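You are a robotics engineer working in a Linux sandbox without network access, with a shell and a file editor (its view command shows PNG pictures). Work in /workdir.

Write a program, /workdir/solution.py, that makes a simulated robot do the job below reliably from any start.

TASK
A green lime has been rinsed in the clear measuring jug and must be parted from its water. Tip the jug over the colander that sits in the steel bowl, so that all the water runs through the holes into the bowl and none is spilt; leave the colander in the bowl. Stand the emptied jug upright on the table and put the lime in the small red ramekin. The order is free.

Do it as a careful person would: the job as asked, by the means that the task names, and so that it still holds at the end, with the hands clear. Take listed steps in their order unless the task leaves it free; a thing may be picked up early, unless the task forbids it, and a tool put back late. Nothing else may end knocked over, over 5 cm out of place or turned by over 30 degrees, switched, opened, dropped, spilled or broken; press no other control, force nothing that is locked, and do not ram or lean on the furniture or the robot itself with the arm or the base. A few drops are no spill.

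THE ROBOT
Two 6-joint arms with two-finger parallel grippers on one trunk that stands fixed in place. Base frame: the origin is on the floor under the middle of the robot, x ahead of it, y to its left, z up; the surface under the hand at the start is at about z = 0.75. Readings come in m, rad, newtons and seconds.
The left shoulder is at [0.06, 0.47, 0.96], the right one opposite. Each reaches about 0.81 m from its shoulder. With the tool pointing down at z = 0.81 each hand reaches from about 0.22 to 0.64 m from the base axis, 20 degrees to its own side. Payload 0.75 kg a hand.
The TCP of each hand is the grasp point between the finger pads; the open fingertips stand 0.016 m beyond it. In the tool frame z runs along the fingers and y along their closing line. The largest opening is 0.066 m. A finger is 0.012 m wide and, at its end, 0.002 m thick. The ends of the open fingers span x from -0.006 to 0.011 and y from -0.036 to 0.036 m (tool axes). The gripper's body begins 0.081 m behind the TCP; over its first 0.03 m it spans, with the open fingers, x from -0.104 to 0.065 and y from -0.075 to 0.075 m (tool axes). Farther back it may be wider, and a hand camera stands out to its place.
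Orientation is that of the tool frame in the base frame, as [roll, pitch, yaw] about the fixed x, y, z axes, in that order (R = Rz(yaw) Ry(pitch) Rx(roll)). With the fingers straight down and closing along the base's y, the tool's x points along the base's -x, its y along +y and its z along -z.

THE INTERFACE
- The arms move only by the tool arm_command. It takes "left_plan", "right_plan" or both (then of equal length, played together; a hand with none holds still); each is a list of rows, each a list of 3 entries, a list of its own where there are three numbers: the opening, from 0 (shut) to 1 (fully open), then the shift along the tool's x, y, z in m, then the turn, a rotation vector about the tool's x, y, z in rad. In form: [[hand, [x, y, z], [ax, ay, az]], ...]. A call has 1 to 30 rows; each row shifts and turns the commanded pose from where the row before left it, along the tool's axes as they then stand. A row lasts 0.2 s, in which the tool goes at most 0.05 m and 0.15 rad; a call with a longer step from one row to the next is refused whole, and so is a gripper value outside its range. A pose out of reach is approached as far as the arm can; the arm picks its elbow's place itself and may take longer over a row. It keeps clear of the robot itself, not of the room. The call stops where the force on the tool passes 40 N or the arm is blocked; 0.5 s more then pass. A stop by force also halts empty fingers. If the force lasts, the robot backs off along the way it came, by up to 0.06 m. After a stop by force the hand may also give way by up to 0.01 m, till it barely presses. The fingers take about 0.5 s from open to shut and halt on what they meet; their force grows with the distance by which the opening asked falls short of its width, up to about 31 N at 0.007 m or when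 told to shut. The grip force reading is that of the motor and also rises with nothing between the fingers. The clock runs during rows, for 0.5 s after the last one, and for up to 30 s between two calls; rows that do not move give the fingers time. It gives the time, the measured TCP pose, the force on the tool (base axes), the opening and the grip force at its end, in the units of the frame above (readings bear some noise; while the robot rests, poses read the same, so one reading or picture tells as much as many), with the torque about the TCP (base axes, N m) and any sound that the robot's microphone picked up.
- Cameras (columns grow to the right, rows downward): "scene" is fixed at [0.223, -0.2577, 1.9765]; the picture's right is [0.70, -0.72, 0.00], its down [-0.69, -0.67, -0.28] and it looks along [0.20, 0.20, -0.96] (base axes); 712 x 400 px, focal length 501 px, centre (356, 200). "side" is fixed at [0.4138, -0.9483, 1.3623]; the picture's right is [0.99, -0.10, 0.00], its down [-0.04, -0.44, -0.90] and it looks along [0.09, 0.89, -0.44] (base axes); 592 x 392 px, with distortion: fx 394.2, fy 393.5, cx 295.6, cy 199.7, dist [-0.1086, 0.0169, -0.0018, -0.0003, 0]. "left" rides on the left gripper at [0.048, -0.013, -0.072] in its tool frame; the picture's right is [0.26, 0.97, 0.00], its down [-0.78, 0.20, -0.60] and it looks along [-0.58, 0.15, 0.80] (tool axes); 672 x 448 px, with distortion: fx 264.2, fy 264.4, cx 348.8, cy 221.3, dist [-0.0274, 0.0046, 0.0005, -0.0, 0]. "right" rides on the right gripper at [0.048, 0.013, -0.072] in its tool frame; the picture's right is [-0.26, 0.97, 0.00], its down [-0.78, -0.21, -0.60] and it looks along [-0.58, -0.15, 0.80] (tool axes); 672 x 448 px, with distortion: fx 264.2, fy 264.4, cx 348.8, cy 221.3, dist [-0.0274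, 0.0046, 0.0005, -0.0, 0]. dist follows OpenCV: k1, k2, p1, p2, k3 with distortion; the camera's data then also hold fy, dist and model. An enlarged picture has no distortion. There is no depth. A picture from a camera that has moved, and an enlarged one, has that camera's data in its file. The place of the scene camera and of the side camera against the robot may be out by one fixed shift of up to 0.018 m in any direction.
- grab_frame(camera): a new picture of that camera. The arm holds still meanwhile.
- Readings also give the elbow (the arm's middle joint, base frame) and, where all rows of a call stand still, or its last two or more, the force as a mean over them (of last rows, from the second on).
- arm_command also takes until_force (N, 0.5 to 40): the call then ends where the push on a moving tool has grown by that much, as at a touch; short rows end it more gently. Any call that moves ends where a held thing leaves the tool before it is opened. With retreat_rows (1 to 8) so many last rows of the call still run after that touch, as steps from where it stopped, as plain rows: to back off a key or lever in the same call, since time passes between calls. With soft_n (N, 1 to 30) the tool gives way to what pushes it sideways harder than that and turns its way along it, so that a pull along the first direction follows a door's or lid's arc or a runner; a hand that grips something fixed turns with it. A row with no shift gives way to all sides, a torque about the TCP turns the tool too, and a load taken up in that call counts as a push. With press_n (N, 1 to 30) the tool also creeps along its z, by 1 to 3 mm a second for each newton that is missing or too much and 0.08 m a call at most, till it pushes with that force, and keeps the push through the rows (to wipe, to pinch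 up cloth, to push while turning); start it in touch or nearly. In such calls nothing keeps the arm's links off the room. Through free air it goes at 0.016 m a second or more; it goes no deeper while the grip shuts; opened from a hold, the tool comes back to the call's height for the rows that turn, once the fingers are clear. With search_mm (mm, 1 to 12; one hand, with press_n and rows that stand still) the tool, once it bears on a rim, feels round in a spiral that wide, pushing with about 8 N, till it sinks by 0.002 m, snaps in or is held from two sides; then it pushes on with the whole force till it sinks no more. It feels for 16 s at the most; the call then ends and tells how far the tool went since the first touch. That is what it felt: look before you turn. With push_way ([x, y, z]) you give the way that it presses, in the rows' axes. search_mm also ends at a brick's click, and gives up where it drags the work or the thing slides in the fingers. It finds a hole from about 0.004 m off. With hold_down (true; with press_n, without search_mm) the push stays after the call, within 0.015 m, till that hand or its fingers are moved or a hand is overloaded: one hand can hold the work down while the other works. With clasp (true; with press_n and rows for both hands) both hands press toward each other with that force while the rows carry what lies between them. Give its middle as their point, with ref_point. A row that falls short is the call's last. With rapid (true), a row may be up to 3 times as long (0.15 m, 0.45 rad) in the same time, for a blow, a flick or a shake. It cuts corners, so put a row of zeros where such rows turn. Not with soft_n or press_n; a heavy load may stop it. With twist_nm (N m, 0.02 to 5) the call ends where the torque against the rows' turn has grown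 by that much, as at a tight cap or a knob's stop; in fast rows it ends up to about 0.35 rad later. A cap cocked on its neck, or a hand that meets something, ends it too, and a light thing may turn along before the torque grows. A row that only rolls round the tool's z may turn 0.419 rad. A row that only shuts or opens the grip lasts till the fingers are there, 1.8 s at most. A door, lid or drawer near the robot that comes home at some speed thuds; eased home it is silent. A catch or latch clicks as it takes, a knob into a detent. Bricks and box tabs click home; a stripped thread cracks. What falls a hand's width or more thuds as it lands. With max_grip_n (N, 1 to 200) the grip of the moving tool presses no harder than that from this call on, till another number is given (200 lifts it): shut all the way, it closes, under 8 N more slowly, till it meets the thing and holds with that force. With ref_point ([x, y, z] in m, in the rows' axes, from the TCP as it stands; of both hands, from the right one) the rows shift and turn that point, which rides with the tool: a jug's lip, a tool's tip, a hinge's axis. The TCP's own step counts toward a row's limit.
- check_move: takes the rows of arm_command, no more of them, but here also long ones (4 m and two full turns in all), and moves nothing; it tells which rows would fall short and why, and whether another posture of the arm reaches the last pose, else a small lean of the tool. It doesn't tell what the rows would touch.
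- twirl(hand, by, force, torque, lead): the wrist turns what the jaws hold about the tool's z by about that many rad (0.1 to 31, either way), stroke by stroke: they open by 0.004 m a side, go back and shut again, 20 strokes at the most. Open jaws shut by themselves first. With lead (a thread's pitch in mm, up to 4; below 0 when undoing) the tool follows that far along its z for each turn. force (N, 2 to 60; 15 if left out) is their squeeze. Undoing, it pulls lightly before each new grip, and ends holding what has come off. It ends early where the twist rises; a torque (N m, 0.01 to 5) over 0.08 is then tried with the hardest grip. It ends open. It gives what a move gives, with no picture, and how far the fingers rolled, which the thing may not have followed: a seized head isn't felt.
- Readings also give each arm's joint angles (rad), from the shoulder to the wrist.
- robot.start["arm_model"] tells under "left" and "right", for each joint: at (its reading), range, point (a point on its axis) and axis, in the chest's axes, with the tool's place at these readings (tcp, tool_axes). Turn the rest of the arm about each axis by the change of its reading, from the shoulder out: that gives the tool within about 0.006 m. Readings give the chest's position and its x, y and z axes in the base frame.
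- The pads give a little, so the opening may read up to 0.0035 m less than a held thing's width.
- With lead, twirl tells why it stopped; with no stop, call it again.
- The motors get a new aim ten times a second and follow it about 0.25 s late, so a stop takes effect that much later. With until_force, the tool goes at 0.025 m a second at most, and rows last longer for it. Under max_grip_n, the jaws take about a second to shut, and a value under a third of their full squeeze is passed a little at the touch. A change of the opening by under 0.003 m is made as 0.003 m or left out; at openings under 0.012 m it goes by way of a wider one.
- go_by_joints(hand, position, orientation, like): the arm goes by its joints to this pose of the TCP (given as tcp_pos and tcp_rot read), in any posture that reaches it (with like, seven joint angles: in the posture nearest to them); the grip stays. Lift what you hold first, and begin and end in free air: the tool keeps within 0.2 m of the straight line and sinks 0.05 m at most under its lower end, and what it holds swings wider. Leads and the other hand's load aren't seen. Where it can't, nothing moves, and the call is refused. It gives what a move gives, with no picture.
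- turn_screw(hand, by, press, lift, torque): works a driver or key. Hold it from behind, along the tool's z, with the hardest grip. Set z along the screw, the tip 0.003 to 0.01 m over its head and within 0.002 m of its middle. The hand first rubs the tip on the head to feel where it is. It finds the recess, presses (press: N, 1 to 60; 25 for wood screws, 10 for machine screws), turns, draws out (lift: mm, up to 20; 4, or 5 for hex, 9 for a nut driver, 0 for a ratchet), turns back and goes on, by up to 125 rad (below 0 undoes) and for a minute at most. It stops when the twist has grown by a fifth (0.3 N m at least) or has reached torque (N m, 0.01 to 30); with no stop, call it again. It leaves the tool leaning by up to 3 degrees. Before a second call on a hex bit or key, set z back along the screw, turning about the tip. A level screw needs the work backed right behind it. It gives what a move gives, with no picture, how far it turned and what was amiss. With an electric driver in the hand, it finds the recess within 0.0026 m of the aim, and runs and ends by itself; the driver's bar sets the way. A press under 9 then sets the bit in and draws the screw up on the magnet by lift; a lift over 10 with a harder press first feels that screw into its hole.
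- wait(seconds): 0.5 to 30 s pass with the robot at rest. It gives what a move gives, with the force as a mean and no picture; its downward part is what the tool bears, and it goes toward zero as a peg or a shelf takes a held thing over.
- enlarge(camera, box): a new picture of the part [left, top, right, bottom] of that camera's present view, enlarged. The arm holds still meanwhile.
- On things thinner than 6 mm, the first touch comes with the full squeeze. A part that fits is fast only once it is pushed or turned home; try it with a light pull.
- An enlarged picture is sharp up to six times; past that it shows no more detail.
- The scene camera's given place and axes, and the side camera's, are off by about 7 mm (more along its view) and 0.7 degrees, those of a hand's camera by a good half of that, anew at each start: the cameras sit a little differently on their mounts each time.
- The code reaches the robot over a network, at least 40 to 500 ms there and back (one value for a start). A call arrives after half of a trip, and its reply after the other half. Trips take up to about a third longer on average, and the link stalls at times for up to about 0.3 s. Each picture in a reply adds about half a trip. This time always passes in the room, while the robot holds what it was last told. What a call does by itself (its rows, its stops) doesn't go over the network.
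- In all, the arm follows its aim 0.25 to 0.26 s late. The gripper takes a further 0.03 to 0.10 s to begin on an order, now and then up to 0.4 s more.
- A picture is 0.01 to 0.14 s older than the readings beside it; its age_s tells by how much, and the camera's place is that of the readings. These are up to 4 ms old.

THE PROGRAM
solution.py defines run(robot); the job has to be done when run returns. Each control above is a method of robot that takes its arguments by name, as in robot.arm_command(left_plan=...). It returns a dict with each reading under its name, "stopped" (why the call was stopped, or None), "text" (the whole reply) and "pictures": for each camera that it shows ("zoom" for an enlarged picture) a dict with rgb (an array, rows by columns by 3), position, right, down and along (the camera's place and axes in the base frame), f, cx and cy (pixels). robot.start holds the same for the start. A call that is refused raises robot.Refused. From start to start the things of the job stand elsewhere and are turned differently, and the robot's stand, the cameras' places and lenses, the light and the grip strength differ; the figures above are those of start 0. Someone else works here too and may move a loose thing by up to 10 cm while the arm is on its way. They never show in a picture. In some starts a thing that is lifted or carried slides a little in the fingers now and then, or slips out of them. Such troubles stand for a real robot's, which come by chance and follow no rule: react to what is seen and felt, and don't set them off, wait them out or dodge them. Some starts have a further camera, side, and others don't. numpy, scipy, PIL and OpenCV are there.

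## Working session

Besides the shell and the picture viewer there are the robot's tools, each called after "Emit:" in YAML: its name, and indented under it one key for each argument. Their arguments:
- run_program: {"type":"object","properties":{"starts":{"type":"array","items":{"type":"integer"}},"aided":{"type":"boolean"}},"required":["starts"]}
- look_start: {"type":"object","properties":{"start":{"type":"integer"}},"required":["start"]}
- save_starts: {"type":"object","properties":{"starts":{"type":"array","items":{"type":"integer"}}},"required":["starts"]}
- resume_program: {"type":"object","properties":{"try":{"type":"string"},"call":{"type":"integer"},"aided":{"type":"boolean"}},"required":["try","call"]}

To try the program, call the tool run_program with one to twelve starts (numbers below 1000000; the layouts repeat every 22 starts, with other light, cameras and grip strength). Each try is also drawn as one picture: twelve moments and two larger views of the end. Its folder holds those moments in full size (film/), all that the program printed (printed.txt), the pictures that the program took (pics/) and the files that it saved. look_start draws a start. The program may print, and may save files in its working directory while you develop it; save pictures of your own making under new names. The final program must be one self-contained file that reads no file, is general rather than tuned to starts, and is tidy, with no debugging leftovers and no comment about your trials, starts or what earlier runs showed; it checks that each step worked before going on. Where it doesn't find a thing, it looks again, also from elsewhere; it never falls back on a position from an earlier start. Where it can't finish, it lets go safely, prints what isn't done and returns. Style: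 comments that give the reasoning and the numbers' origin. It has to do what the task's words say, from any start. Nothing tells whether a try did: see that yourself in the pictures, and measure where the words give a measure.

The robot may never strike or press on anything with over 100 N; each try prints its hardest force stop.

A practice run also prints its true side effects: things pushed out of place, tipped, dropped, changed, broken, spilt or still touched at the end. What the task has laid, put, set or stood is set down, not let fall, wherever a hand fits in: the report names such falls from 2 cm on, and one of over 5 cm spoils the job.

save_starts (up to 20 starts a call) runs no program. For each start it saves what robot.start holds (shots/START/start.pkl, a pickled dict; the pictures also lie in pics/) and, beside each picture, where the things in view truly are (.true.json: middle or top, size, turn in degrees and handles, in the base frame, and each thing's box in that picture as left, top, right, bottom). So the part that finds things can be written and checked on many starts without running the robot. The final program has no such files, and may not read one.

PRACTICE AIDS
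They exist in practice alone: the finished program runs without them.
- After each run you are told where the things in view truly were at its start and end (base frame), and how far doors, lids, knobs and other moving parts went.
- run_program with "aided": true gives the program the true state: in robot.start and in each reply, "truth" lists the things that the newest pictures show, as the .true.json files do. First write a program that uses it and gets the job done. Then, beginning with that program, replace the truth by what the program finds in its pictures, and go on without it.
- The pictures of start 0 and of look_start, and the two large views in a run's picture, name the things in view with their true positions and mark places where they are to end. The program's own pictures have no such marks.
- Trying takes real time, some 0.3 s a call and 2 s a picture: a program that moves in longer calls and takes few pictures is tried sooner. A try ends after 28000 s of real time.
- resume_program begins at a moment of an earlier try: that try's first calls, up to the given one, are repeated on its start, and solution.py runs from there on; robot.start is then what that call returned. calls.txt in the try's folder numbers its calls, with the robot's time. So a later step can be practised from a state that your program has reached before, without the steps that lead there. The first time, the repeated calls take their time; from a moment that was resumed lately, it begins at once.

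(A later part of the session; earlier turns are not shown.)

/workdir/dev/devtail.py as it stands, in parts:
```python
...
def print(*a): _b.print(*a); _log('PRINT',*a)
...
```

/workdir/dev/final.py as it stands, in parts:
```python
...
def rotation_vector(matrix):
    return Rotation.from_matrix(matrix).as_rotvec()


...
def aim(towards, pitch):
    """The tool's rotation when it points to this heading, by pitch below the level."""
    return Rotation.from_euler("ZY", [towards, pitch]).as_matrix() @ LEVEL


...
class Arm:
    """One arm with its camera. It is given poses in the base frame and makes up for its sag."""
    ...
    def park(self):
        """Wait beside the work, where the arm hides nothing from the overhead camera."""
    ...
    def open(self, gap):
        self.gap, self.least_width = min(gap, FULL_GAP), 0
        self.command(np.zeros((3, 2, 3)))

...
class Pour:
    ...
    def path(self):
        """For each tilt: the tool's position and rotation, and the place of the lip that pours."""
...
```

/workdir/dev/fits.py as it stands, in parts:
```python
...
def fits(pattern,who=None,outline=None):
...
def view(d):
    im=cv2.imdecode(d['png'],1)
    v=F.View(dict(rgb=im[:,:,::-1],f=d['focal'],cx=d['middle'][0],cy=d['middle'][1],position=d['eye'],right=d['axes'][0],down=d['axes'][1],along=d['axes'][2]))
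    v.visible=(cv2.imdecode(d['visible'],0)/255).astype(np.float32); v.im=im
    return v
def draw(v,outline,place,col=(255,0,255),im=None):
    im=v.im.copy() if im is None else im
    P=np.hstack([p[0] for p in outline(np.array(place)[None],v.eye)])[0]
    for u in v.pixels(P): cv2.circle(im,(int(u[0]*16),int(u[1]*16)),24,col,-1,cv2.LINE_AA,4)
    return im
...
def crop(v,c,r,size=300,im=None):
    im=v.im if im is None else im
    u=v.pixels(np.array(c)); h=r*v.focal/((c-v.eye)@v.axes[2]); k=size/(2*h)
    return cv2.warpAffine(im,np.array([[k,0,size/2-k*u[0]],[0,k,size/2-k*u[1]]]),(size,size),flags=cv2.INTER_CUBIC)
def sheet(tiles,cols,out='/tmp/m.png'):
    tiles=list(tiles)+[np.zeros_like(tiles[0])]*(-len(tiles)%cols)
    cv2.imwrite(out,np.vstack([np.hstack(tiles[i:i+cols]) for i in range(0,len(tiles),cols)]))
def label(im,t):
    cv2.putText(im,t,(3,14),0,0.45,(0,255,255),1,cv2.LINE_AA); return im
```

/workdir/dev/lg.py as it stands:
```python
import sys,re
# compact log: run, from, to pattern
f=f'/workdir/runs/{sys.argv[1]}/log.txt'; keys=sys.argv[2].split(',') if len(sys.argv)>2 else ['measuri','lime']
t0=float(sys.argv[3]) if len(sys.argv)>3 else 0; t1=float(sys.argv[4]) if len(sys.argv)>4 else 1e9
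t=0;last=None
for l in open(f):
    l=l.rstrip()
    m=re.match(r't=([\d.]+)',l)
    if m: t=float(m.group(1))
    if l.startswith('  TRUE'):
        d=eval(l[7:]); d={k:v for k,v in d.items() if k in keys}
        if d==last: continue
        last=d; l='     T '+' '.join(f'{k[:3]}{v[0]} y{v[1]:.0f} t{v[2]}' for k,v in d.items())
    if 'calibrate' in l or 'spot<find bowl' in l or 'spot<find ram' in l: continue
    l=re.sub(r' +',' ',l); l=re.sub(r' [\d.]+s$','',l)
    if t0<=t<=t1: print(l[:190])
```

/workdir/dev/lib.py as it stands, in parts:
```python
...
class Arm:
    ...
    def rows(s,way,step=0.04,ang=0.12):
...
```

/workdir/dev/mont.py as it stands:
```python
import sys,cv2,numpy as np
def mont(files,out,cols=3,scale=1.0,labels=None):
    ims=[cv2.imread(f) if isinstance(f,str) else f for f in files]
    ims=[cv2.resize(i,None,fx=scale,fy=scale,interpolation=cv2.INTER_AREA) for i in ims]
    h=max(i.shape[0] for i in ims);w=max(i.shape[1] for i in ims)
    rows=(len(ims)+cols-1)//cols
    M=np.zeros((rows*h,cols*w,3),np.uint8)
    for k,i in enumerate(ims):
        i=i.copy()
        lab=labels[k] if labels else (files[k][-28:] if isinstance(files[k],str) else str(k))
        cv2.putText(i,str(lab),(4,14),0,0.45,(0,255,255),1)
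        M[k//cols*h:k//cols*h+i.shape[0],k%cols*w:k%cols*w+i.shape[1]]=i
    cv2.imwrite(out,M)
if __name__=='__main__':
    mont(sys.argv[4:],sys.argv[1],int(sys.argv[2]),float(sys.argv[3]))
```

```bash
cd /workdir; ls runs/023_start25/pics; python dev/mont.py /tmp/m.png 2 1 $(ls runs/023_start25/pics/*left.png | head -1) runs/021_start42/v3[5-9].jpg; python dev/lg.py 021_start42 lime,ramekin 100 400 | cut -c1-200 | head -60
```

```text
101_left.json
101_left.png
103_left.json
103_left.png
106_left.json
106_left.png
108_left.json
108_left.png
111_left.json
111_left.png
t=101.2 l look_down<take_lime p=[0.3439 0.0322 0.9872] e=[-2.3 3. 1.2] [-1.4 -0.2 -0.2] sag=[ 0. -2. 4.] D=0.499 F=17 w=0.066
 FIT v34 take_lime<serve lime_outline [ 0.431 -0.0015 0.807 ] score 0.35 err [-13. 13. -1.]
 PLAN body 0.008 fingers 0.000 D 0.593 lean 7 roll 147 pref 0.005
t=108.2 l take_lime<serve p=[0.4078 0.0115 0.9535] e=[ 0.7 2.9 -1.5] [ 0.2 -0. -0.1] sag=[1. 1. 3.] D=0.596 F=12 w=0.066
t=109.8 l take_lime<serve p=[0.422 0.0031 0.8805] e=[ 0.8 -1.7 1.5] [-0.5 -0.4 0.1] sag=[ 1. -1. 4.] D=0.596 F=28 w=0.066
 FIT v35 look_closely<take_lime lime_outline [ 0.4415 -0.0083 0.8055 0. ] score 0.33 err [-3. 7. -2.]
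 PLAN body 0.001 fingers -0.004 D 0.579 lean 14 roll 143 pref 0.006
 T lim[0.442, -0.017, 0.807] y-15 t102 ram[0.357, 0.206, 0.773] y-143 t0
t=111.6 l take_lime<serve p=[ 0.4392 -0.0078 0.8496] e=[ 0.1 -3. 5.8] [-0.6 -0.5 0. ] sag=[ 1. -3. 9.] D=0.586 F=32 w=0.066
 FIT v36 look_closely<take_lime lime_outline [ 0.4437 -0.0094 0.8033 0. ] score 0.32 err [ 2. 8. -4.]
 T lim[0.442, -0.018, 0.806] y-15 t103 ram[0.357, 0.206, 0.773] y-143 t0
t=113.3 l take_lime<serve p=[ 0.4413 -0.0113 0.8393] e=[ 0.7 0.6 -6.2] [0.6 0.4 0.2] sag=[ 2. -2. 4.] D=0.585 F=6 w=0.066
 T lim[0.441, -0.015, 0.806] y-15 t106 ram[0.357, 0.206, 0.773] y-143 t0
t=114.6 l take_lime<serve p=[ 0.4425 -0.011 0.8103] e=[ 0. 1.8 -2.2] [-0.1 0.4 0.2] sag=[ 2. -2. 4.] D=0.581 F=9 w=0.0657
 T lim[0.439, -0.019, 0.806] y-17 t104 ram[0.357, 0.206, 0.773] y-143 t0
 GRIP left 0.0 0.045 13.1
 T lim[0.428, -0.009, 0.953] y-16 t104 ram[0.357, 0.206, 0.773] y-143 t0
t=119.5 l take_lime<serve p=[ 0.4307 -0.0011 0.9539] e=[-3.8 0.8 6.1] [-0. 0. -0.6] sag=[-1. -2. 9.] D=0.596 F=9 w=0.045
 PLAN body 0.035 fingers 0.027 D 0.410 lean 0 roll -0 pref 0.000
 T lim[0.435, 0.212, 0.97] y98 t113 ram[0.357, 0.206, 0.773] y-143 t0
 T lim[0.402, 0.282, 0.961] y140 t109 ram[0.357, 0.206, 0.773] y-143 t0
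t=129.0 l place_lime<serve p=[0.4017 0.2855 0.965 ] e=[ 2.8 2.4 -5. ] [ 0.6 -0.2 0.7] sag=[1. 0. 5.] D=0.438 F=17 w=0.045
 FIT v37 place_lime<serve ramekin_outline [0.345 0.203 0.796] score 0.82 err [-12. -3. 0.]
 FIT v37 place_lime<serve ramekin_outline [0.345 0.207 0.803] score 0.87 err [-12. 1. 7.]
 FIT v37 place_lime<serve lime_outline [ 0.0008 0. 0.0035 -0.1875] score 0.35
 PLAN body 0.031 fingers 0.038 D 0.390 lean 0 roll 0 pref 0.000
 T lim[0.346, 0.202, 0.906] y139 t109 ram[0.357, 0.206, 0.773] y-143 t0
t=131.3 l place_lime<serve p=[0.3463 0.2077 0.9099] e=[-0.7 -1.2 -0.1] [-0.1 0.1 -0.1] sag=[ 0. -1. 5.] D=0.416 F=6 w=0.045
 FIT v38 place_lime<serve ramekin_outline [0.35 0.211 0.795] score 0.59 err [-7. 5. -1.]
 T lim[0.347, 0.203, 0.841] y139 t108 ram[0.357, 0.206, 0.773] y-143 t0
t=133.3 l place_lime<serve p=[0.3484 0.2093 0.8445] e=[ 2.2 1.2 -2.7] [ 0. 0.1 -0.1] sag=[2. 0. 2.] D=0.398 F=7 w=0.045
 T lim[0.347, 0.203, 0.84] y139 t108 ram[0.357, 0.206, 0.773] y-143 t0
 FIT v39 place_lime<serve ramekin_outline [0.355 0.212 0.795] score 0.51 err [-2. 6. -1.]
 T lim[0.353, 0.205, 0.811] y139 t108 ram[0.357, 0.206, 0.773] y-143 t0
t=134.9 l place_lime<serve p=[0.3543 0.2118 0.8153] e=[ 1.3 -0.3 1.5] [-0.4 -0.3 -0.1] sag=[ 3. -0. 4.] D=0.397 F=6 w=0.045
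 T lim[0.353, 0.204, 0.788] y139 t108 ram[0.357, 0.206, 0.773] y-143 t0
t=136.3 l place_lime<serve p=[0.3552 0.2115 0.7924] e=[ 0.4 -0. -0.6] [ 0.1 0.3 -0.1] sag=[ 3. -0. 4.] D=0.394 F=6 w=0.045
 T lim[0.359, 0.198, 0.78] y141 t111 ram[0.353, 0.205, 0.773] y-141 t0
 GRIP left 0.051 0.051 0.5
 T lim[0.359, 0.198, 0.78] y140 t111 ram[0.353, 0.205, 0.773] y-141 t0
t=139.2 l place_lime<serve p=[0.3582 0.2091 0.8021] e=[-2.6 2.4 -2.3] [ 0.7 0.7 -0.1] sag=[ 3. -0. 4.] D=0.394 F=8 w=0.051
 GRIP left 0.056 0.0558 0.0
t=142.4 l place_lime<serve p=[0.3583 0.2097 0.8107] e=[-2.7 1.8 -2.9] [ 0.6 0.7 -0. ] sag=[ 3. -0. 4.] D=0.395 F=9 w=0.0558
 GRIP left 0.061 0.0609 0.1
t=145.3 l place_lime<serve p=[0.3582 0.2099 0.8187] e=[-2.6 1.6 -2.9] [0.6 0.7 0.1] sag=[ 3. -0. 4.] D=0.396 F=7 w=0.0609
t=147.4 l place_lime<serve p=[0.3582 0.2116 0.9629] e=[-2.6 -0.1 -2.9] [0.7 0.8 0. ] sag=[ 1. -0. 1.] D=0.440 F=8 w=0.0609
t=150.4 l park<clear p=[0.2902 0.5224 1.1186] e=[-0.2 -2.4 1.4] [0.8 0.3 0.3] sag=[ 1. -2. 2.] D=0.430 F=11 w=0.066
 FIT v43 lime_near<serve lime_outline [0.3625 0.19 0.78 ] score 0.66 err [ 4. -8. 0.]
PRINT Done.
```

View /tmp/m.png

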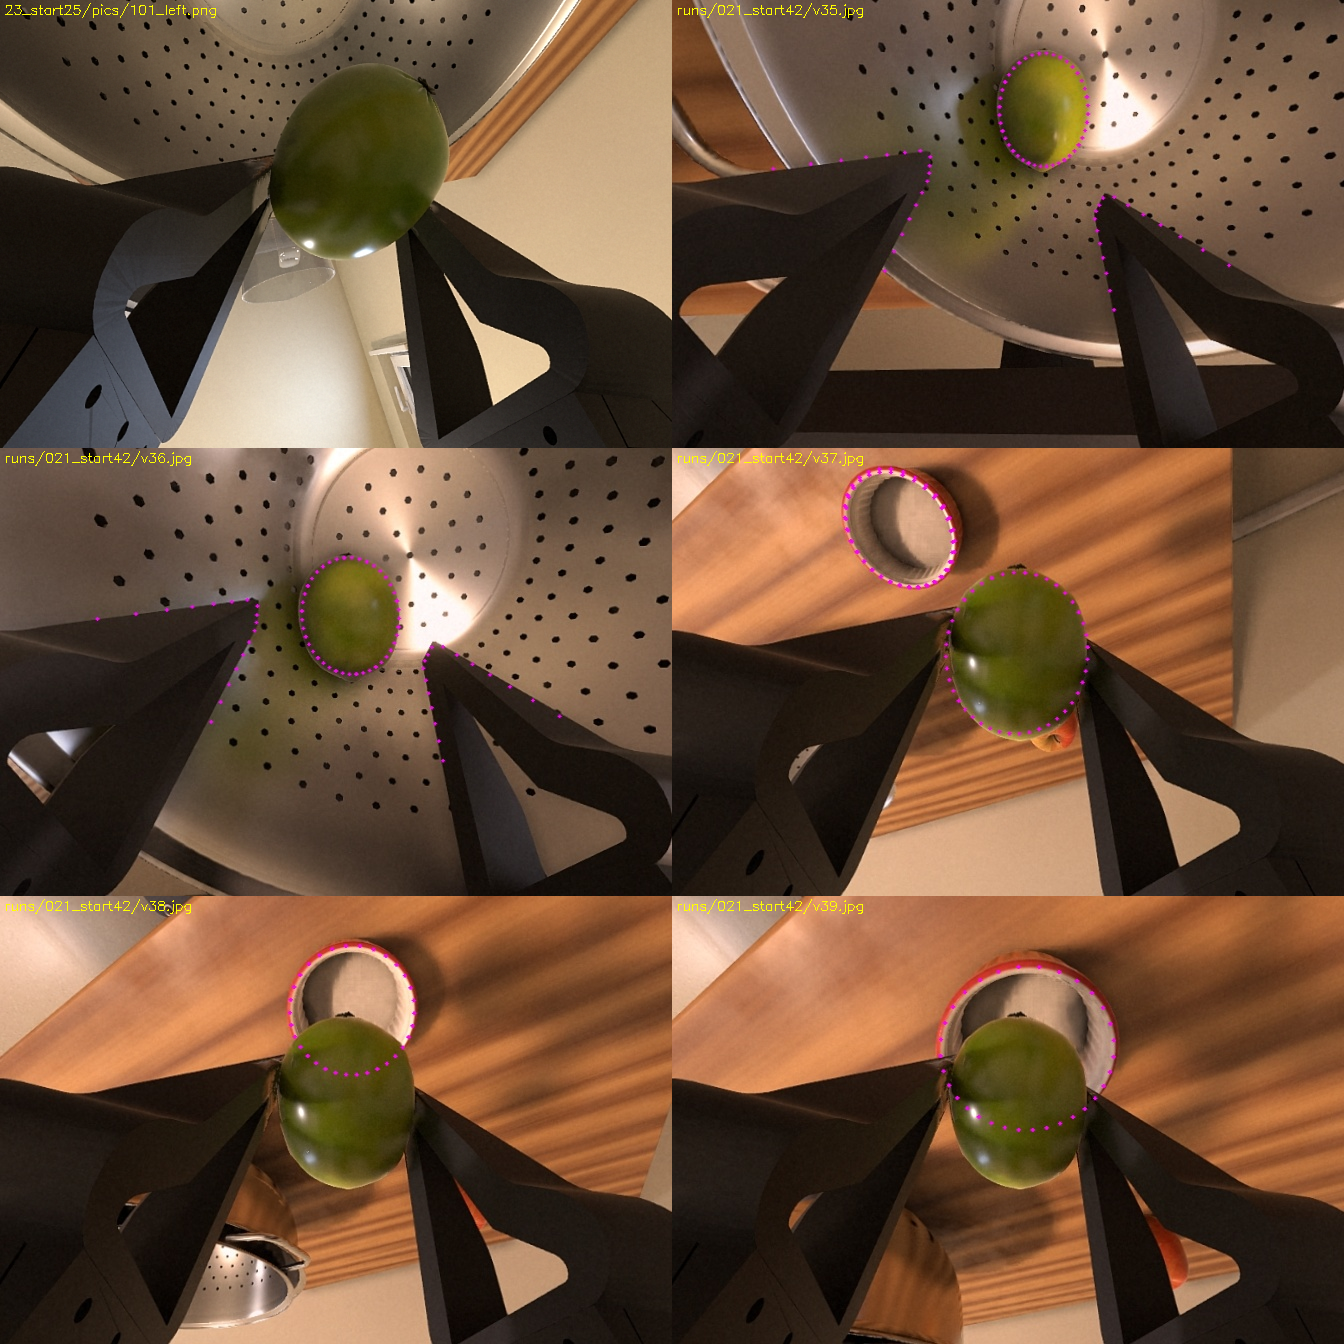

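```bash
cd /workdir; cat > solution.py <<'E'
import numpy as np, cv2
from scipy.spatial.transform import Rotation
np.set_printoptions(precision=4,suppress=True,linewidth=200)
def run(robot):
    print(robot.start['left_tcp_pos'],robot.start['left_tcp_rot'],robot.start['left_joint angles'])
    r=robot.check_move(left_plan=[[1,[0,0,0.0125],[0,0,0]]]*2); print({k:v for k,v in r.items() if k!='pictures'})
    r=robot.check_move(left_plan=[[1,[0,0,-0.0125],[0,0,0]]]*2); print({k:v for k,v in r.items() if k!='pictures'})
    for roll in np.radians([-150,-120,-90,-60,-30,30,60,90]):
        r=robot.check_move(left_plan=[[1,[0,0,-0.05],[0,0,0]],[1,[0,0,0],[0,0,roll]],[1,[0,0,0.08],[0,0,0]]]); print(round(np.degrees(roll)),r['text'])
    r=robot.arm_command(left_plan=[[1,[0,0,0.0125],[0,0,0]]]*2); print({k:v for k,v in r.items() if k not in('pictures','truth')})
E
```

```text
(no output)
```

Emit:
resume_program:
  try: "021_start25"
  call: 95
  aided: true

```text
start 25: the program ran to its end; ended at 153 s after 11 calls; force stops 0; side effects: lime was dropped, not set down; picture: runs/024_start25/film.png
truly, at the start (base frame, m): measuring jug middle [0.38, -0.327, 0.822], turned 90.0 degrees; steel mixing bowl middle [0.42, -0.062, 0.812], turned 90.0 degrees; side table top top [0.52, 0.03, 0.75], turned 90.0 degrees; lime middle [0.38, -0.342, 0.777], turned 90.0 degrees; ramekin middle [0.345, 0.181, 0.773], turned -146.0 degrees; colander middle [0.42, -0.062, 0.824], turned 90.0 degrees
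truly, at the end (base frame, m): measuring jug middle [0.391, -0.333, 0.822], turned 88.0 degrees; steel mixing bowl middle [0.42, -0.063, 0.812], turned 90.0 degrees; side table top top [0.52, 0.03, 0.75], turned 90.0 degrees; lime middle [0.373, 0.319, 0.772], turned 106.0 degrees; ramekin middle [0.345, 0.181, 0.773], turned -146.0 degrees; apple middle [0.6, 0.208, 0.783], turned 90.0 degrees
y 0.03 m and 0.0 rad; no clear posture reaches the last pose from here)
30 left hand would fall short: row 3 (row 3: the arm would meet the robot's body; short by 0.031 m and 0.0 rad; no clear posture reaches the last pose from here)
60 left hand would fall short: row 3 (row 3: the arm would meet the robot's body; short by 0.032 m and 0.0 rad; no clear posture reaches the last pose from here)
90 left hand would fall short: row 3 (row 3: the arm would meet the robot's body; short by 0.032 m and 0.0 rad; no clear posture reaches the last pose from here)
{'stopped': None, 'text': "t: 152.9\nleft_tcp_pos: [0.1819, 0.3383, 0.851]\nleft_tcp_rot: [-3.059, 0.009, 1.278]\nleft_ft_force: [-0.8, 0.2, 5.8]\nleft_wrist_torque: [0.17, 0.11, -0.08]\nleft_grip_width: 0.0659\nleft_grip_force: 0.2\nleft_joint angles: [0.773, -0.25, 0.0, 2.62, 0.061, 0.84, -1.134]\nleft_elbow: [0.0481, 0.481, 1.2649]\nleft hand out of reach, approached as far as the arm can: row 1 (row 1: the arm would meet the robot's body; short by 0.012 m and 0.0 rad)\nright_tcp_pos: [0.2894, -0.5222, 1.125]\nright_tcp_rot: [3.126, 0.024, 2.941]\nright_ft_force: [1.4, -0.4, 0.5]\nright_wrist_torque: [-0.02, -0.01, -0.01]\nright_grip_width: 0.0659\nright_grip_force: 0.0\nright_joint angles: [-0.237, -0.401, 0.0, 1.752, 0.017, 1.766, -0.035]\nright_elbow: [-0.001, -0.4549, 1.259]\nleft joints allow a turn about the tool's z of: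 [0.175, -0.698]\nchest position: [0.0, -0.0001, 0.96]\nchest axes: [[1.0, 0.0, 0.0], [0.0, 1.0, 0.0], [0.0, 0.0, 1.0]]", 't': 152.9, 'left_tcp_pos': [0.1819, 0.3383, 0.851], 'left_tcp_rot': [-3.059, 0.009, 1.278], 'left_ft_force': [-0.8, 0.2, 5.8], 'left_wrist_torque': [0.17, 0.11, -0.08], 'left_grip_width': 0.0659, 'left_grip_force': 0.2, 'left_joint angles': [0.773, -0.25, 0.0, 2.62, 0.061, 0.84, -1.134], 'left_elbow': [0.0481, 0.481, 1.2649], 'left hand out of reach, approached as far as the arm can': "row 1 (row 1: the arm would meet the robot's body; short by 0.012 m and 0.0 rad)", 'right_tcp_pos': [0.2894, -0.5222, 1.125], 'right_tcp_rot': [3.126, 0.024, 2.941], 'right_ft_force': [1.4, -0.4, 0.5], 'right_wrist_torque': [-0.02, -0.01, -0.01], 'right_grip_width': 0.0659, 'right_grip_force': 0.0, 'right_joint angles': [-0.237, -0.401, 0.0, 1.752, 0.017, 1.766, -0.035], 'right_elbow': [-0.001, -0.4549, 1.259], "left joints allow a turn about the tool's z of": [0.175, -0.698], 'chest position': [0.0, -0.0001, 0.96], 'chest axes': [[1.0, 0.0, 0.0], [0.0, 1.0, 0.0], [0.0, 0.0, 1.0]]}
```

```bash
cd /workdir; cat dev/final.py > solution.py; cat >> solution.py <<'E'

import re
def run(robot):
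    np.set_printoptions(precision=3,suppress=True,linewidth=200)
    arm=Arm(robot,'left'); arm.park(); 
    f=open('log.txt','w')
    def check(p,R):
        a=arm.sent; rows=[]
        for b in ((np.r_[p[:2],0.96],R),(p,R)):
            rows.append([1,((b[0]-a[0])@a[1]).tolist(),rotation_vector(a[1].T@b[1]).tolist()]); a=b
        r=robot.check_move(left_plan=rows)
        m=re.search(r'row (\d): ([^;]*); short by ([\d.]+) m',r['text'])
        if check.first: print({k:v for k,v in r.items()}); check.first=False
        return (m.group(1),m.group(2)[-12:],round(p[2]+float(m.group(3)),3)) if m else None
    check.first=True
    for y in (0.33,0.1):
      for x in (0.17,0.20,0.22,0.24,0.26):
        for hd,pitch in ((0,90),(-90,90),(-45,90),(0,70),(0,55)):
            print(y,x,hd,pitch,check(np.array([x,y,0.76]),aim(np.radians(hd),np.radians(pitch))),file=f)
E
```

```text
(no output)
```

Emit:
run_program:
  starts: [25]
  aided: true

```text
start 25: the program ran to its end; ended at 19 s after 51 calls; force stops 0; side effects: none; picture: runs/025_start25/film.png
truly, at the start (base frame, m): measuring jug middle [0.38, -0.327, 0.822], turned 90.0 degrees; steel mixing bowl middle [0.42, -0.062, 0.812], turned 90.0 degrees; side table top top [0.52, 0.03, 0.75], turned 90.0 degrees; lime middle [0.38, -0.342, 0.777], turned 90.0 degrees; ramekin middle [0.345, 0.181, 0.773], turned -146.0 degrees; colander middle [0.42, -0.062, 0.824], turned 90.0 degrees
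truly, at the end (base frame, m): measuring jug middle [0.38, -0.327, 0.822], turned 90.0 degrees; steel mixing bowl middle [0.42, -0.062, 0.812], turned 90.0 degrees; side table top top [0.52, 0.03, 0.75], turned 90.0 degrees; lime middle [0.38, -0.342, 0.777], turned 90.0 degrees; ramekin middle [0.345, 0.181, 0.773], turned -146.0 degrees; colander middle [0.42, -0.062, 0.824], turned 90.0 degrees
{'stopped': None, 'text': "left hand would fall short: row 2 (row 2: the arm would meet the robot's body; short by 0.093 m and 0.0 rad; no clear posture reaches the last pose from here)", 'left hand would fall short': "row 2 (row 2: the arm would meet the robot's body; short by 0.093 m and 0.0 rad; no clear posture reaches the last pose from here)", 'truth': [{'name': 'measuring jug', 'centre': [0.38, -0.327, 0.822], 'size': [0.173, 0.12, 0.145], 'yaw': 90.0, 'tilt': 0, 'foot_top_z': [0.75, 0.895], 'handles': [[0.38, -0.247, 0.83]]}, {'name': 'steel mixing bowl', 'centre': [0.42, -0.062, 0.812], 'size': [0.26, 0.256, 0.125], 'yaw': 90.0, 'tilt': 0, 'foot_top_z': [0.75, 0.875]}, {'name': 'side table top', 'top': [0.52, 0.03, 0.75], 'size': [0.88, 0.62], 'yaw': 90.0}, {'name': 'lime', 'centre': [0.38, -0.342, 0.777], 'size': [0.059, 0.048, 0.046], 'yaw': 90.0, 'tilt': 0, 'foot_top_z': [0.754, 0.8]}, {'name': 'ramekin', 'centre': [0.345, 0.181, 0.773], 'size': [0.09, 0.088, 0.046], 'yaw': -146.0, 'tilt': 0, 'foot_top_z': [0.75, 0.796]}, {'name': 'colander', 'centre': [0.42, -0.062, 0.824], 'size': [0.3, 0.236, 0.125], 'yaw': 90.0, 'tilt': 0, 'foot_top_z': [0.762, 0.887], 'handles': [[0.42, 0.085, 0.883], [0.42, -0.209, 0.883]]}], 'pictures': {}}
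```

```bash
cd /workdir; cat runs/025_start25/log.txt
```

```text
0.33 0.17 0 90 ('2', "robot's body", np.float64(0.853))
0.33 0.17 -90 90 ('2', "robot's body", np.float64(0.851))
0.33 0.17 -45 90 ('2', "robot's body", np.float64(0.852))
0.33 0.17 0 70 ('2', "robot's body", np.float64(0.856))
0.33 0.17 0 55 ('2', "robot's body", np.float64(0.871))
0.33 0.2 0 90 ('2', "robot's body", np.float64(0.79))
0.33 0.2 -90 90 ('2', "robot's body", np.float64(0.851))
0.33 0.2 -45 90 ('2', "robot's body", np.float64(0.852))
0.33 0.2 0 70 ('2', "robot's body", np.float64(0.813))
0.33 0.2 0 55 ('2', "robot's body", np.float64(0.838))
0.33 0.22 0 90 ('2', "robot's body", np.float64(0.766))
0.33 0.22 -90 90 ('2', "robot's body", np.float64(0.823))
0.33 0.22 -45 90 ('2', "robot's body", np.float64(0.815))
0.33 0.22 0 70 ('2', "robot's body", np.float64(0.79))
0.33 0.22 0 55 ('2', "robot's body", np.float64(0.815))
0.33 0.24 0 90 None
0.33 0.24 -90 90 None
0.33 0.24 -45 90 None
0.33 0.24 0 70 ('2', "robot's body", np.float64(0.79))
0.33 0.24 0 55 ('2', "robot's body", np.float64(0.81))
0.33 0.26 0 90 None
0.33 0.26 -90 90 None
0.33 0.26 -45 90 None
0.33 0.26 0 70 ('2', "robot's body", np.float64(0.782))
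0.33 0.26 0 55 ('2', "robot's body", np.float64(0.81))
0.1 0.17 0 90 ('2', "robot's body", np.float64(0.852))
0.1 0.17 -90 90 ('2', "robot's body", np.float64(0.851))
0.1 0.17 -45 90 ('2', "robot's body", np.float64(0.852))
0.1 0.17 0 70 ('2', "robot's body", np.float64(0.853))
0.1 0.17 0 55 ('2', "robot's body", np.float64(0.853))
0.1 0.2 0 90 ('2', "robot's body", np.float64(0.788))
0.1 0.2 -90 90 ('2', "robot's body", np.float64(0.851))
0.1 0.2 -45 90 ('2', "robot's body", np.float64(0.851))
0.1 0.2 0 70 ('2', "robot's body", np.float64(0.813))
0.1 0.2 0 55 ('2', "robot's body", np.float64(0.825))
0.1 0.22 0 90 ('2', "robot's body", np.float64(0.765))
0.1 0.22 -90 90 ('2', "robot's body", np.float64(0.823))
0.1 0.22 -45 90 ('2', "robot's body", np.float64(0.815))
0.1 0.22 0 70 ('2', "robot's body", np.float64(0.788))
0.1 0.22 0 55 ('2', "robot's body", np.float64(0.813))
0.1 0.24 0 90 None
0.1 0.24 -90 90 None
0.1 0.24 -45 90 None
0.1 0.24 0 70 ('2', "robot's body", np.float64(0.788))
0.1 0.24 0 55 ('2', "robot's body", np.float64(0.809))
0.1 0.26 0 90 None
0.1 0.26 -90 90 None
0.1 0.26 -45 90 None
0.1 0.26 0 70 ('2', "robot's body", np.float64(0.78))
0.1 0.26 0 55 ('2', "robot's body", np.float64(0.81))
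```

```bash
cd /workdir; grep -H "place_lime<serve lime_outline" runs/02[01]_*/log.txt runs/017_*/log.txt | cut -c1-140; grep -H "GRIP left 0.0 " runs/02[01]_*/log.txt | cut -c1-100; sed -n 1,80p dev/fits.py
```

```text
runs/020_start21/log.txt:  FIT v51 place_lime<serve lime_outline [ 0.0053  0.      0.0073 -0.4688] score 0.49  0.0s
runs/020_start25/log.txt:  FIT v37 place_lime<serve lime_outline [0.0045 0.     0.0035 2.0625] score 0.51  0.0s
runs/020_start29/log.txt:  FIT v37 place_lime<serve lime_outline [0.    0.    0.005 0.   ] score 0.47  0.0s
runs/020_start32/log.txt:  FIT v37 place_lime<serve lime_outline [-0.0098  0.      0.0103 -0.375 ] score 0.39  0.0s
runs/020_start33/log.txt:  FIT v37 place_lime<serve lime_outline [0.0008 0.     0.0088 1.4062] score 0.43  0.0s
runs/020_start34/log.txt:  FIT v37 place_lime<serve lime_outline [-0.0008  0.      0.002   0.6562] score 0.47  0.0s
runs/020_start36/log.txt:  FIT v37 place_lime<serve lime_outline [-0.0008  0.      0.0005  0.2812] score 0.43  0.0s
runs/020_start40/log.txt:  FIT v37 place_lime<serve lime_outline [-0.0015  0.      0.0125  0.2812] score 0.45  0.0s
runs/020_start41/log.txt:  FIT v37 place_lime<serve lime_outline [-0.0008  0.      0.0058 -0.0938] score 0.45  0.1s
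runs/020_start42/log.txt:  FIT v37 place_lime<serve lime_outline [ 0.0045  0.     -0.0003 -2.0625] score 0.42  0.0s
runs/020_start43/log.txt:  FIT v37 place_lime<serve lime_outline [0.0023 0.     0.014  0.4688] score 0.46  0.0s
runs/020_start8/log.txt:  FIT v37 place_lime<serve lime_outline [-0.0038  0.      0.0005  0.    ] score 0.41  0.1s
runs/021_start0/log.txt:  FIT v37 place_lime<serve lime_outline [0.     0.     0.0125 0.2812] score 0.42  0.0s
runs/021_start20/log.txt:  FIT v37 place_lime<serve lime_outline [-0.0023  0.      0.005  -0.1875] score 0.36  0.1s
runs/021_start21/log.txt:  FIT v37 place_lime<serve lime_outline [ 0.0068  0.     -0.001   0.1875] score 0.53  0.1s
runs/021_start33/log.txt:  FIT v37 place_lime<serve lime_outline [-0.003   0.      0.0043  0.    ] score 0.48  0.1s
runs/021_start34/log.txt:  FIT v37 place_lime<serve lime_outline [-0.0067  0.      0.0065  0.6562] score 0.38  0.0s
runs/021_start42/log.txt:  FIT v37 place_lime<serve lime_outline [ 0.0008  0.      0.0035 -0.1875] score 0.35  0.1s
runs/021_start44/log.txt:  FIT v37 place_lime<serve lime_outline [-0.003   0.      0.0095 -0.1875] score 0.43  0.1s
runs/021_start45/log.txt:  FIT v37 place_lime<serve lime_outline [-0.0015  0.      0.0125  0.0938] score 0.44  0.0s
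runs/021_start46/log.txt:  FIT v37 place_lime<serve lime_outline [-0.0008  0.      0.014   0.    ] score 0.47  0.0s
runs/021_start47/log.txt:  FIT v37 place_lime<serve lime_outline [ 0.0053  0.     -0.0003  0.2812] score 0.47  0.1s
runs/021_start48/log.txt:  FIT v37 place_lime<serve lime_outline [-0.0045  0.      0.0013  0.1875] score 0.52  0.0s
runs/017_start0/log.txt:  FIT v37 place_lime<serve lime_outline [0.0015 0.     0.0155 0.0938] score 0.44  0.0s
runs/017_start1/log.txt:  FIT v37 place_lime<serve lime_outline [0.0008 0.     0.0088 0.0938] score 0.41  0.0s
runs/017_start10/log.txt:  FIT v40 place_lime<serve lime_outline [0.0075 0.     0.0087 0.375 ] score 0.51  0.0s
runs/017_start17/log.txt:  FIT v37 place_lime<serve lime_outline [0.0015 0.     0.0043 0.1875] score 0.48  0.0s
runs/017_start18/log.txt:  FIT v37 place_lime<serve lime_outline [0.0015 0.     0.008  0.375 ] score 0.47  0.0s
runs/017_start19/log.txt:  FIT v37 place_lime<serve lime_outline [-0.0083  0.      0.011   0.2812] score 0.41  0.0s
runs/017_start2/log.txt:  FIT v37 place_lime<serve lime_outline [ 0.003   0.      0.0087 -0.1875] score 0.52  0.0s
runs/017_start20/log.txt:  FIT v39 place_lime<serve lime_outline [ 0.0008  0.     -0.004  -0.6562] score 0.43  0.0s
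runs/017_start4/log.txt:  FIT v37 place_lime<serve lime_outline [ 0.0015  0.      0.0035 -0.1875] score 0.54  0.0s
runs/017_start6/log.txt:  FIT v37 place_lime<serve lime_outline [0.0045 0.     0.0208 0.1875] score 0.38  0.0s
runs/020_start21/log.txt:  GRIP left 0.0 0.0 16.8
runs/020_start21/log.txt:  GRIP left 0.0 0.0 10.8
runs/020_start21/log.txt:  GRIP left 0.0 0.0468 13.2
runs/020_start25/log.txt:  GRIP left 0.0 0.0511 13.7
runs/020_start29/log.txt:  GRIP left 0.0 0.0421 12.2
runs/020_start32/log.txt:  GRIP left 0.0 0.051 12.4
runs/020_start33/log.txt:  GRIP left 0.0 0.0505 12.8
runs/020_start34/log.txt:  GRIP left 0.0 0.0494 15.3
runs/020_start36/log.txt:  GRIP left 0.0 0.0398 13.5
runs/020_start40/log.txt:  GRIP left 0.0 0.0465 12.7
runs/020_start41/log.txt:  GRIP left 0.0 0.0425 12.1
runs/020_start42/log.txt:  GRIP left 0.0 0.051 13.0
runs/020_start43/log.txt:  GRIP left 0.0 0.0469 13.4
runs/020_start8/log.txt:  GRIP left 0.0 0.0427 13.3
runs/021_start0/log.txt:  GRIP left 0.0 0.0449 13.5
runs/021_start20/log.txt:  GRIP left 0.0 0.0432 14.2
runs/021_start21/log.txt:  GRIP left 0.0 0.0419 13.0
runs/021_start25/log.txt:  GRIP left 0.0 0.0414 13.6
runs/021_start25/log.txt:  GRIP left 0.0 0.0331 13.1
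runs/021_start25/log.txt:  GRIP left 0.0 0.0306 14.4
runs/021_start25/log.txt:  GRIP left 0.0 0.0367 13.3
runs/021_start25/log.txt:  GRIP left 0.0 0.0342 14.5
runs/021_start25/log.txt:  GRIP left 0.0 0.0396 12.7
runs/021_start25/log.txt:  GRIP left 0.0 0.0 19.8
runs/021_start25/log.txt:  GRIP left 0.0 0.0 13.6
runs/021_start33/log.txt:  GRIP left 0.0 0.0429 16.0
runs/021_start34/log.txt:  GRIP left 0.0 0.0445 13.3
runs/021_start42/log.txt:  GRIP left 0.0 0.045 13.1
runs/021_start44/log.txt:  GRIP left 0.0 0.0439 13.8
runs/021_start45/log.txt:  GRIP left 0.0 0.0437 14.9
runs/021_start46/log.txt:  GRIP left 0.0 0.0439 14.5
runs/021_start46/log.txt:  GRIP left 0.0 0.0439 14.4
runs/021_start47/log.txt:  GRIP left 0.0 0.0444 12.9
runs/021_start48/log.txt:  GRIP left 0.0 0.0427 12.9
import sys,glob,pickle,cv2,numpy as np
sys.path.insert(0,'/workdir/dev')
import final as F
def fits(pattern,who=None,outline=None):
    out=[]
    for f in sorted(glob.glob(f'/workdir/runs/{pattern}/fits.pkl')):
        with open(f,'rb') as h:
            while True:
                try: d=pickle.load(h)
                except EOFError: break
                if (who is None or d['who'].startswith(who)) and (outline is None or d['outline']==outline):
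                    d['run']=f.split('/')[-2]; out.append(d)
    return out
def view(d):
    im=cv2.imdecode(d['png'],1)
    v=F.View(dict(rgb=im[:,:,::-1],f=d['focal'],cx=d['middle'][0],cy=d['middle'][1],position=d['eye'],right=d['axes'][0],down=d['axes'][1],along=d['axes'][2]))
    v.visible=(cv2.imdecode(d['visible'],0)/255).astype(np.float32); v.im=im
    return v
def draw(v,outline,place,col=(255,0,255),im=None):
    im=v.im.copy() if im is None else im
    P=np.hstack([p[0] for p in outline(np.array(place)[None],v.eye)])[0]
    for u in v.pixels(P): cv2.circle(im,(int(u[0]*16),int(u[1]*16)),24,col,-1,cv2.LINE_AA,4)
    return im
def views(kind,pattern='01[89]_*'):
    out=[]
    for f in sorted(glob.glob(f'/workdir/runs/{pattern}/views.pkl')):
        with open(f,'rb') as h:
            while True:
                try: d=pickle.load(h)
                except EOFError: break
                if d['kind']==kind: d['run']=f.split('/')[-2]; out.append(d)
    return out
def true_jug(d):
    T=d['truth']['measuring jug']; yaw=np.radians(T['yaw'])
    return np.array(T['centre'],float)-0.015*F.rotation(yaw*F.Z)@F.X+0.073*F.Z, (yaw+2*np.pi)%(2*np.pi)-np.pi
def crop(v,c,r,size=300,im=None):
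    im=v.im if im is None else im
    u=v.pixels(np.array(c)); h=r*v.focal/((c-v.eye)@v.axes[2]); k=size/(2*h)
    return cv2.warpAffine(im,np.array([[k,0,size/2-k*u[0]],[0,k,size/2-k*u[1]]]),(size,size),flags=cv2.INTER_CUBIC)
def sheet(tiles,cols,out='/tmp/m.png'):
    tiles=list(tiles)+[np.zeros_like(tiles[0])]*(-len(tiles)%cols)
    cv2.imwrite(out,np.vstack([np.hstack(tiles[i:i+cols]) for i in range(0,len(tiles),cols)]))
def label(im,t):
    cv2.putText(im,t,(3,14),0,0.45,(0,255,255),1,cv2.LINE_AA); return im
```

```bash
cd /workdir; for s in 0 45 46; do python dev/lg.py 021_start$s lime,ramekin 90 400 | cut -c1-200 | grep -A16 -m1 "look_down<take_lime"; echo; done; cat > /tmp/t.py <<'E'
import sys; sys.path.insert(0,'/workdir/dev')
from fits import *
T=[]
for d in fits('02[01]_*','place_lime','lime_outline'):
    v=view(d); im=draw(v,F.lime_outline,d['place'])
    T.append(label(crop(v,np.array([0.003,0,0.005]),0.05,220,im),f"{d['run'][2:]} {d['place'][0]*1000:.0f} {d['place'][2]*1000:.0f}"))
sheet(T,6)
E
python /tmp/t.py
```

```text
t=96.1 l look_down<take_lime p=[0.3635 0.1432 1.0183] e=[-1.6 -2.5 1.4] [-1. -0.4 -0.3] sag=[-0. -2. 2.] D=0.517 F=20 w=0.066
 FIT v34 take_lime<serve lime_outline [0.429 0.1285 0.807 ] score 0.46 err [-9. 3. 1.]
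 PLAN body 0.018 fingers 0.004 D 0.541 lean 14 roll -66 pref 0.003
t=100.0 l take_lime<serve p=[0.4389 0.0947 0.9484] e=[-1.7 2.8 3.5] [ 0.1 -0.2 0.6] sag=[-1. 1. 4.] D=0.596 F=35 w=0.066
t=101.5 l take_lime<serve p=[0.4318 0.111 0.8788] e=[2.3 0.3 3.1] [-0.9 -0.5 0.1] sag=[0. 1. 7.] D=0.566 F=32 w=0.066
 FIT v35 look_closely<take_lime lime_outline [0.4365 0.1315 0.8115 0.125 ] score 0.46 err [-2. 6. 6.]
 PLAN body 0.018 fingers 0.004 D 0.545 lean 14 roll -66 pref 0.003
t=103.0 l take_lime<serve p=[0.4384 0.1218 0.8572] e=[ 1.6 -1.8 4.2] [-0.4 -0.2 0.1] sag=[ 2. -1. 10.] D=0.560 F=13 w=0.066
 FIT v36 look_closely<take_lime lime_outline [0.4372 0.1315 0.8115 0.125 ] score 0.47 err [-1. 6. 5.]
t=104.4 l take_lime<serve p=[0.4386 0.1239 0.8447] e=[ 0.6 0.7 -3.3] [-0. 0.1 -0.2] sag=[2. 0. 8.] D=0.554 F=12 w=0.066
t=105.7 l take_lime<serve p=[0.4375 0.1299 0.8203] e=[-0.2 0.4 -3.9] [ 0.5 0.4 -0.1] sag=[2. 0. 8.] D=0.545 F=9 w=0.066
 T lim[0.437, 0.128, 0.806] y-9 t112 ram[0.467, 0.321, 0.773] y-117 t0
 GRIP left 0.0 0.0449 13.5
 T lim[0.445, 0.103, 0.948] y-6 t112 ram[0.467, 0.321, 0.773] y-117 t0
t=110.0 l take_lime<serve p=[0.4455 0.1041 0.9618] e=[-4.5 1.2 -1.8] [ 1. 0.5 -0.5] sag=[-1. 1. 6.] D=0.596 F=16 w=0.0446
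 PLAN body 0.021 fingers 0.027 D 0.431 lean 0 roll -60 pref 0.000
 T lim[0.379, 0.382, 0.95] y18 t126 ram[0.467, 0.321, 0.773] y-117 t0

t=114.6 l look_down<take_lime p=[0.3527 0.1045 1.0184] e=[-2.2 -2.2 1.3] [-1.4 -0.5 -0.2] sag=[-1. -2. 3.] D=0.536 F=19 w=0.0659
 FIT v34 take_lime<serve lime_outline [0.404 0.111 0.807] score 0.55 err [10. 4. 1.]
 PLAN body 0.020 fingers 0.006 D 0.545 lean 14 roll 78 pref 0.002
t=120.2 l take_lime<serve p=[0.4273 0.0962 0.9509] e=[-0.5 3.7 1. ] [-0.1 0.4 -0.3] sag=[-1. 1. 4.] D=0.596 F=31 w=0.0659
t=122.0 l take_lime<serve p=[0.4172 0.1036 0.8772] e=[ 2.7 -2.1 4.7] [-0.5 -0.9 0.1] sag=[ 1. -1. 8.] D=0.572 F=12 w=0.0659
 FIT v35 look_closely<take_lime lime_outline [0.3995 0.1103 0.804 1. ] score 0.38 err [ 5. 3. -2.]
 PLAN body 0.020 fingers 0.006 D 0.542 lean 14 roll 78 pref 0.002
t=124.1 l take_lime<serve p=[0.4092 0.1039 0.8535] e=[ 0.8 -0. 0.4] [-0.2 -0.3 -0.1] sag=[ 1. -1. 8.] D=0.559 F=28 w=0.0659
 FIT v36 look_closely<take_lime lime_outline [0.3987 0.1091 0.804 1. ] score 0.43 err [ 5. 2. -2.]
t=126.2 l take_lime<serve p=[0.402 0.1081 0.8279] e=[ 3.1 -2.7 6. ] [-0.3 -0.1 0.3] sag=[ 4. -3. 13.] D=0.551 F=15 w=0.0659
t=127.7 l take_lime<serve p=[0.4012 0.108 0.8149] e=[-1.3 0.6 -6. ] [ 0.6 0.6 -0.1] sag=[ 4. -3. 13.] D=0.543 F=9 w=0.0659
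 T lim[0.394, 0.107, 0.806] y46 t110 ram[0.245, 0.368, 0.773] y94 t0
 GRIP left 0.0 0.0437 14.9
 T lim[0.423, 0.096, 0.973] y44 t112 ram[0.245, 0.368, 0.773] y94 t0
t=132.5 l take_lime<serve p=[0.4278 0.0943 0.9805] e=[ -6.2 4.2 -20.5] [1.8 1.8 0.2] sag=[-1. 1. -4.] D=0.596 F=21 w=0.0437
 PLAN body 0.089 fingers 0.027 D 0.248 lean 0 roll 0 pref 0.000
 T lim[0.31, 0.439, 0.955] y135 t115 ram[0.245, 0.368, 0.773] y94 t0
```

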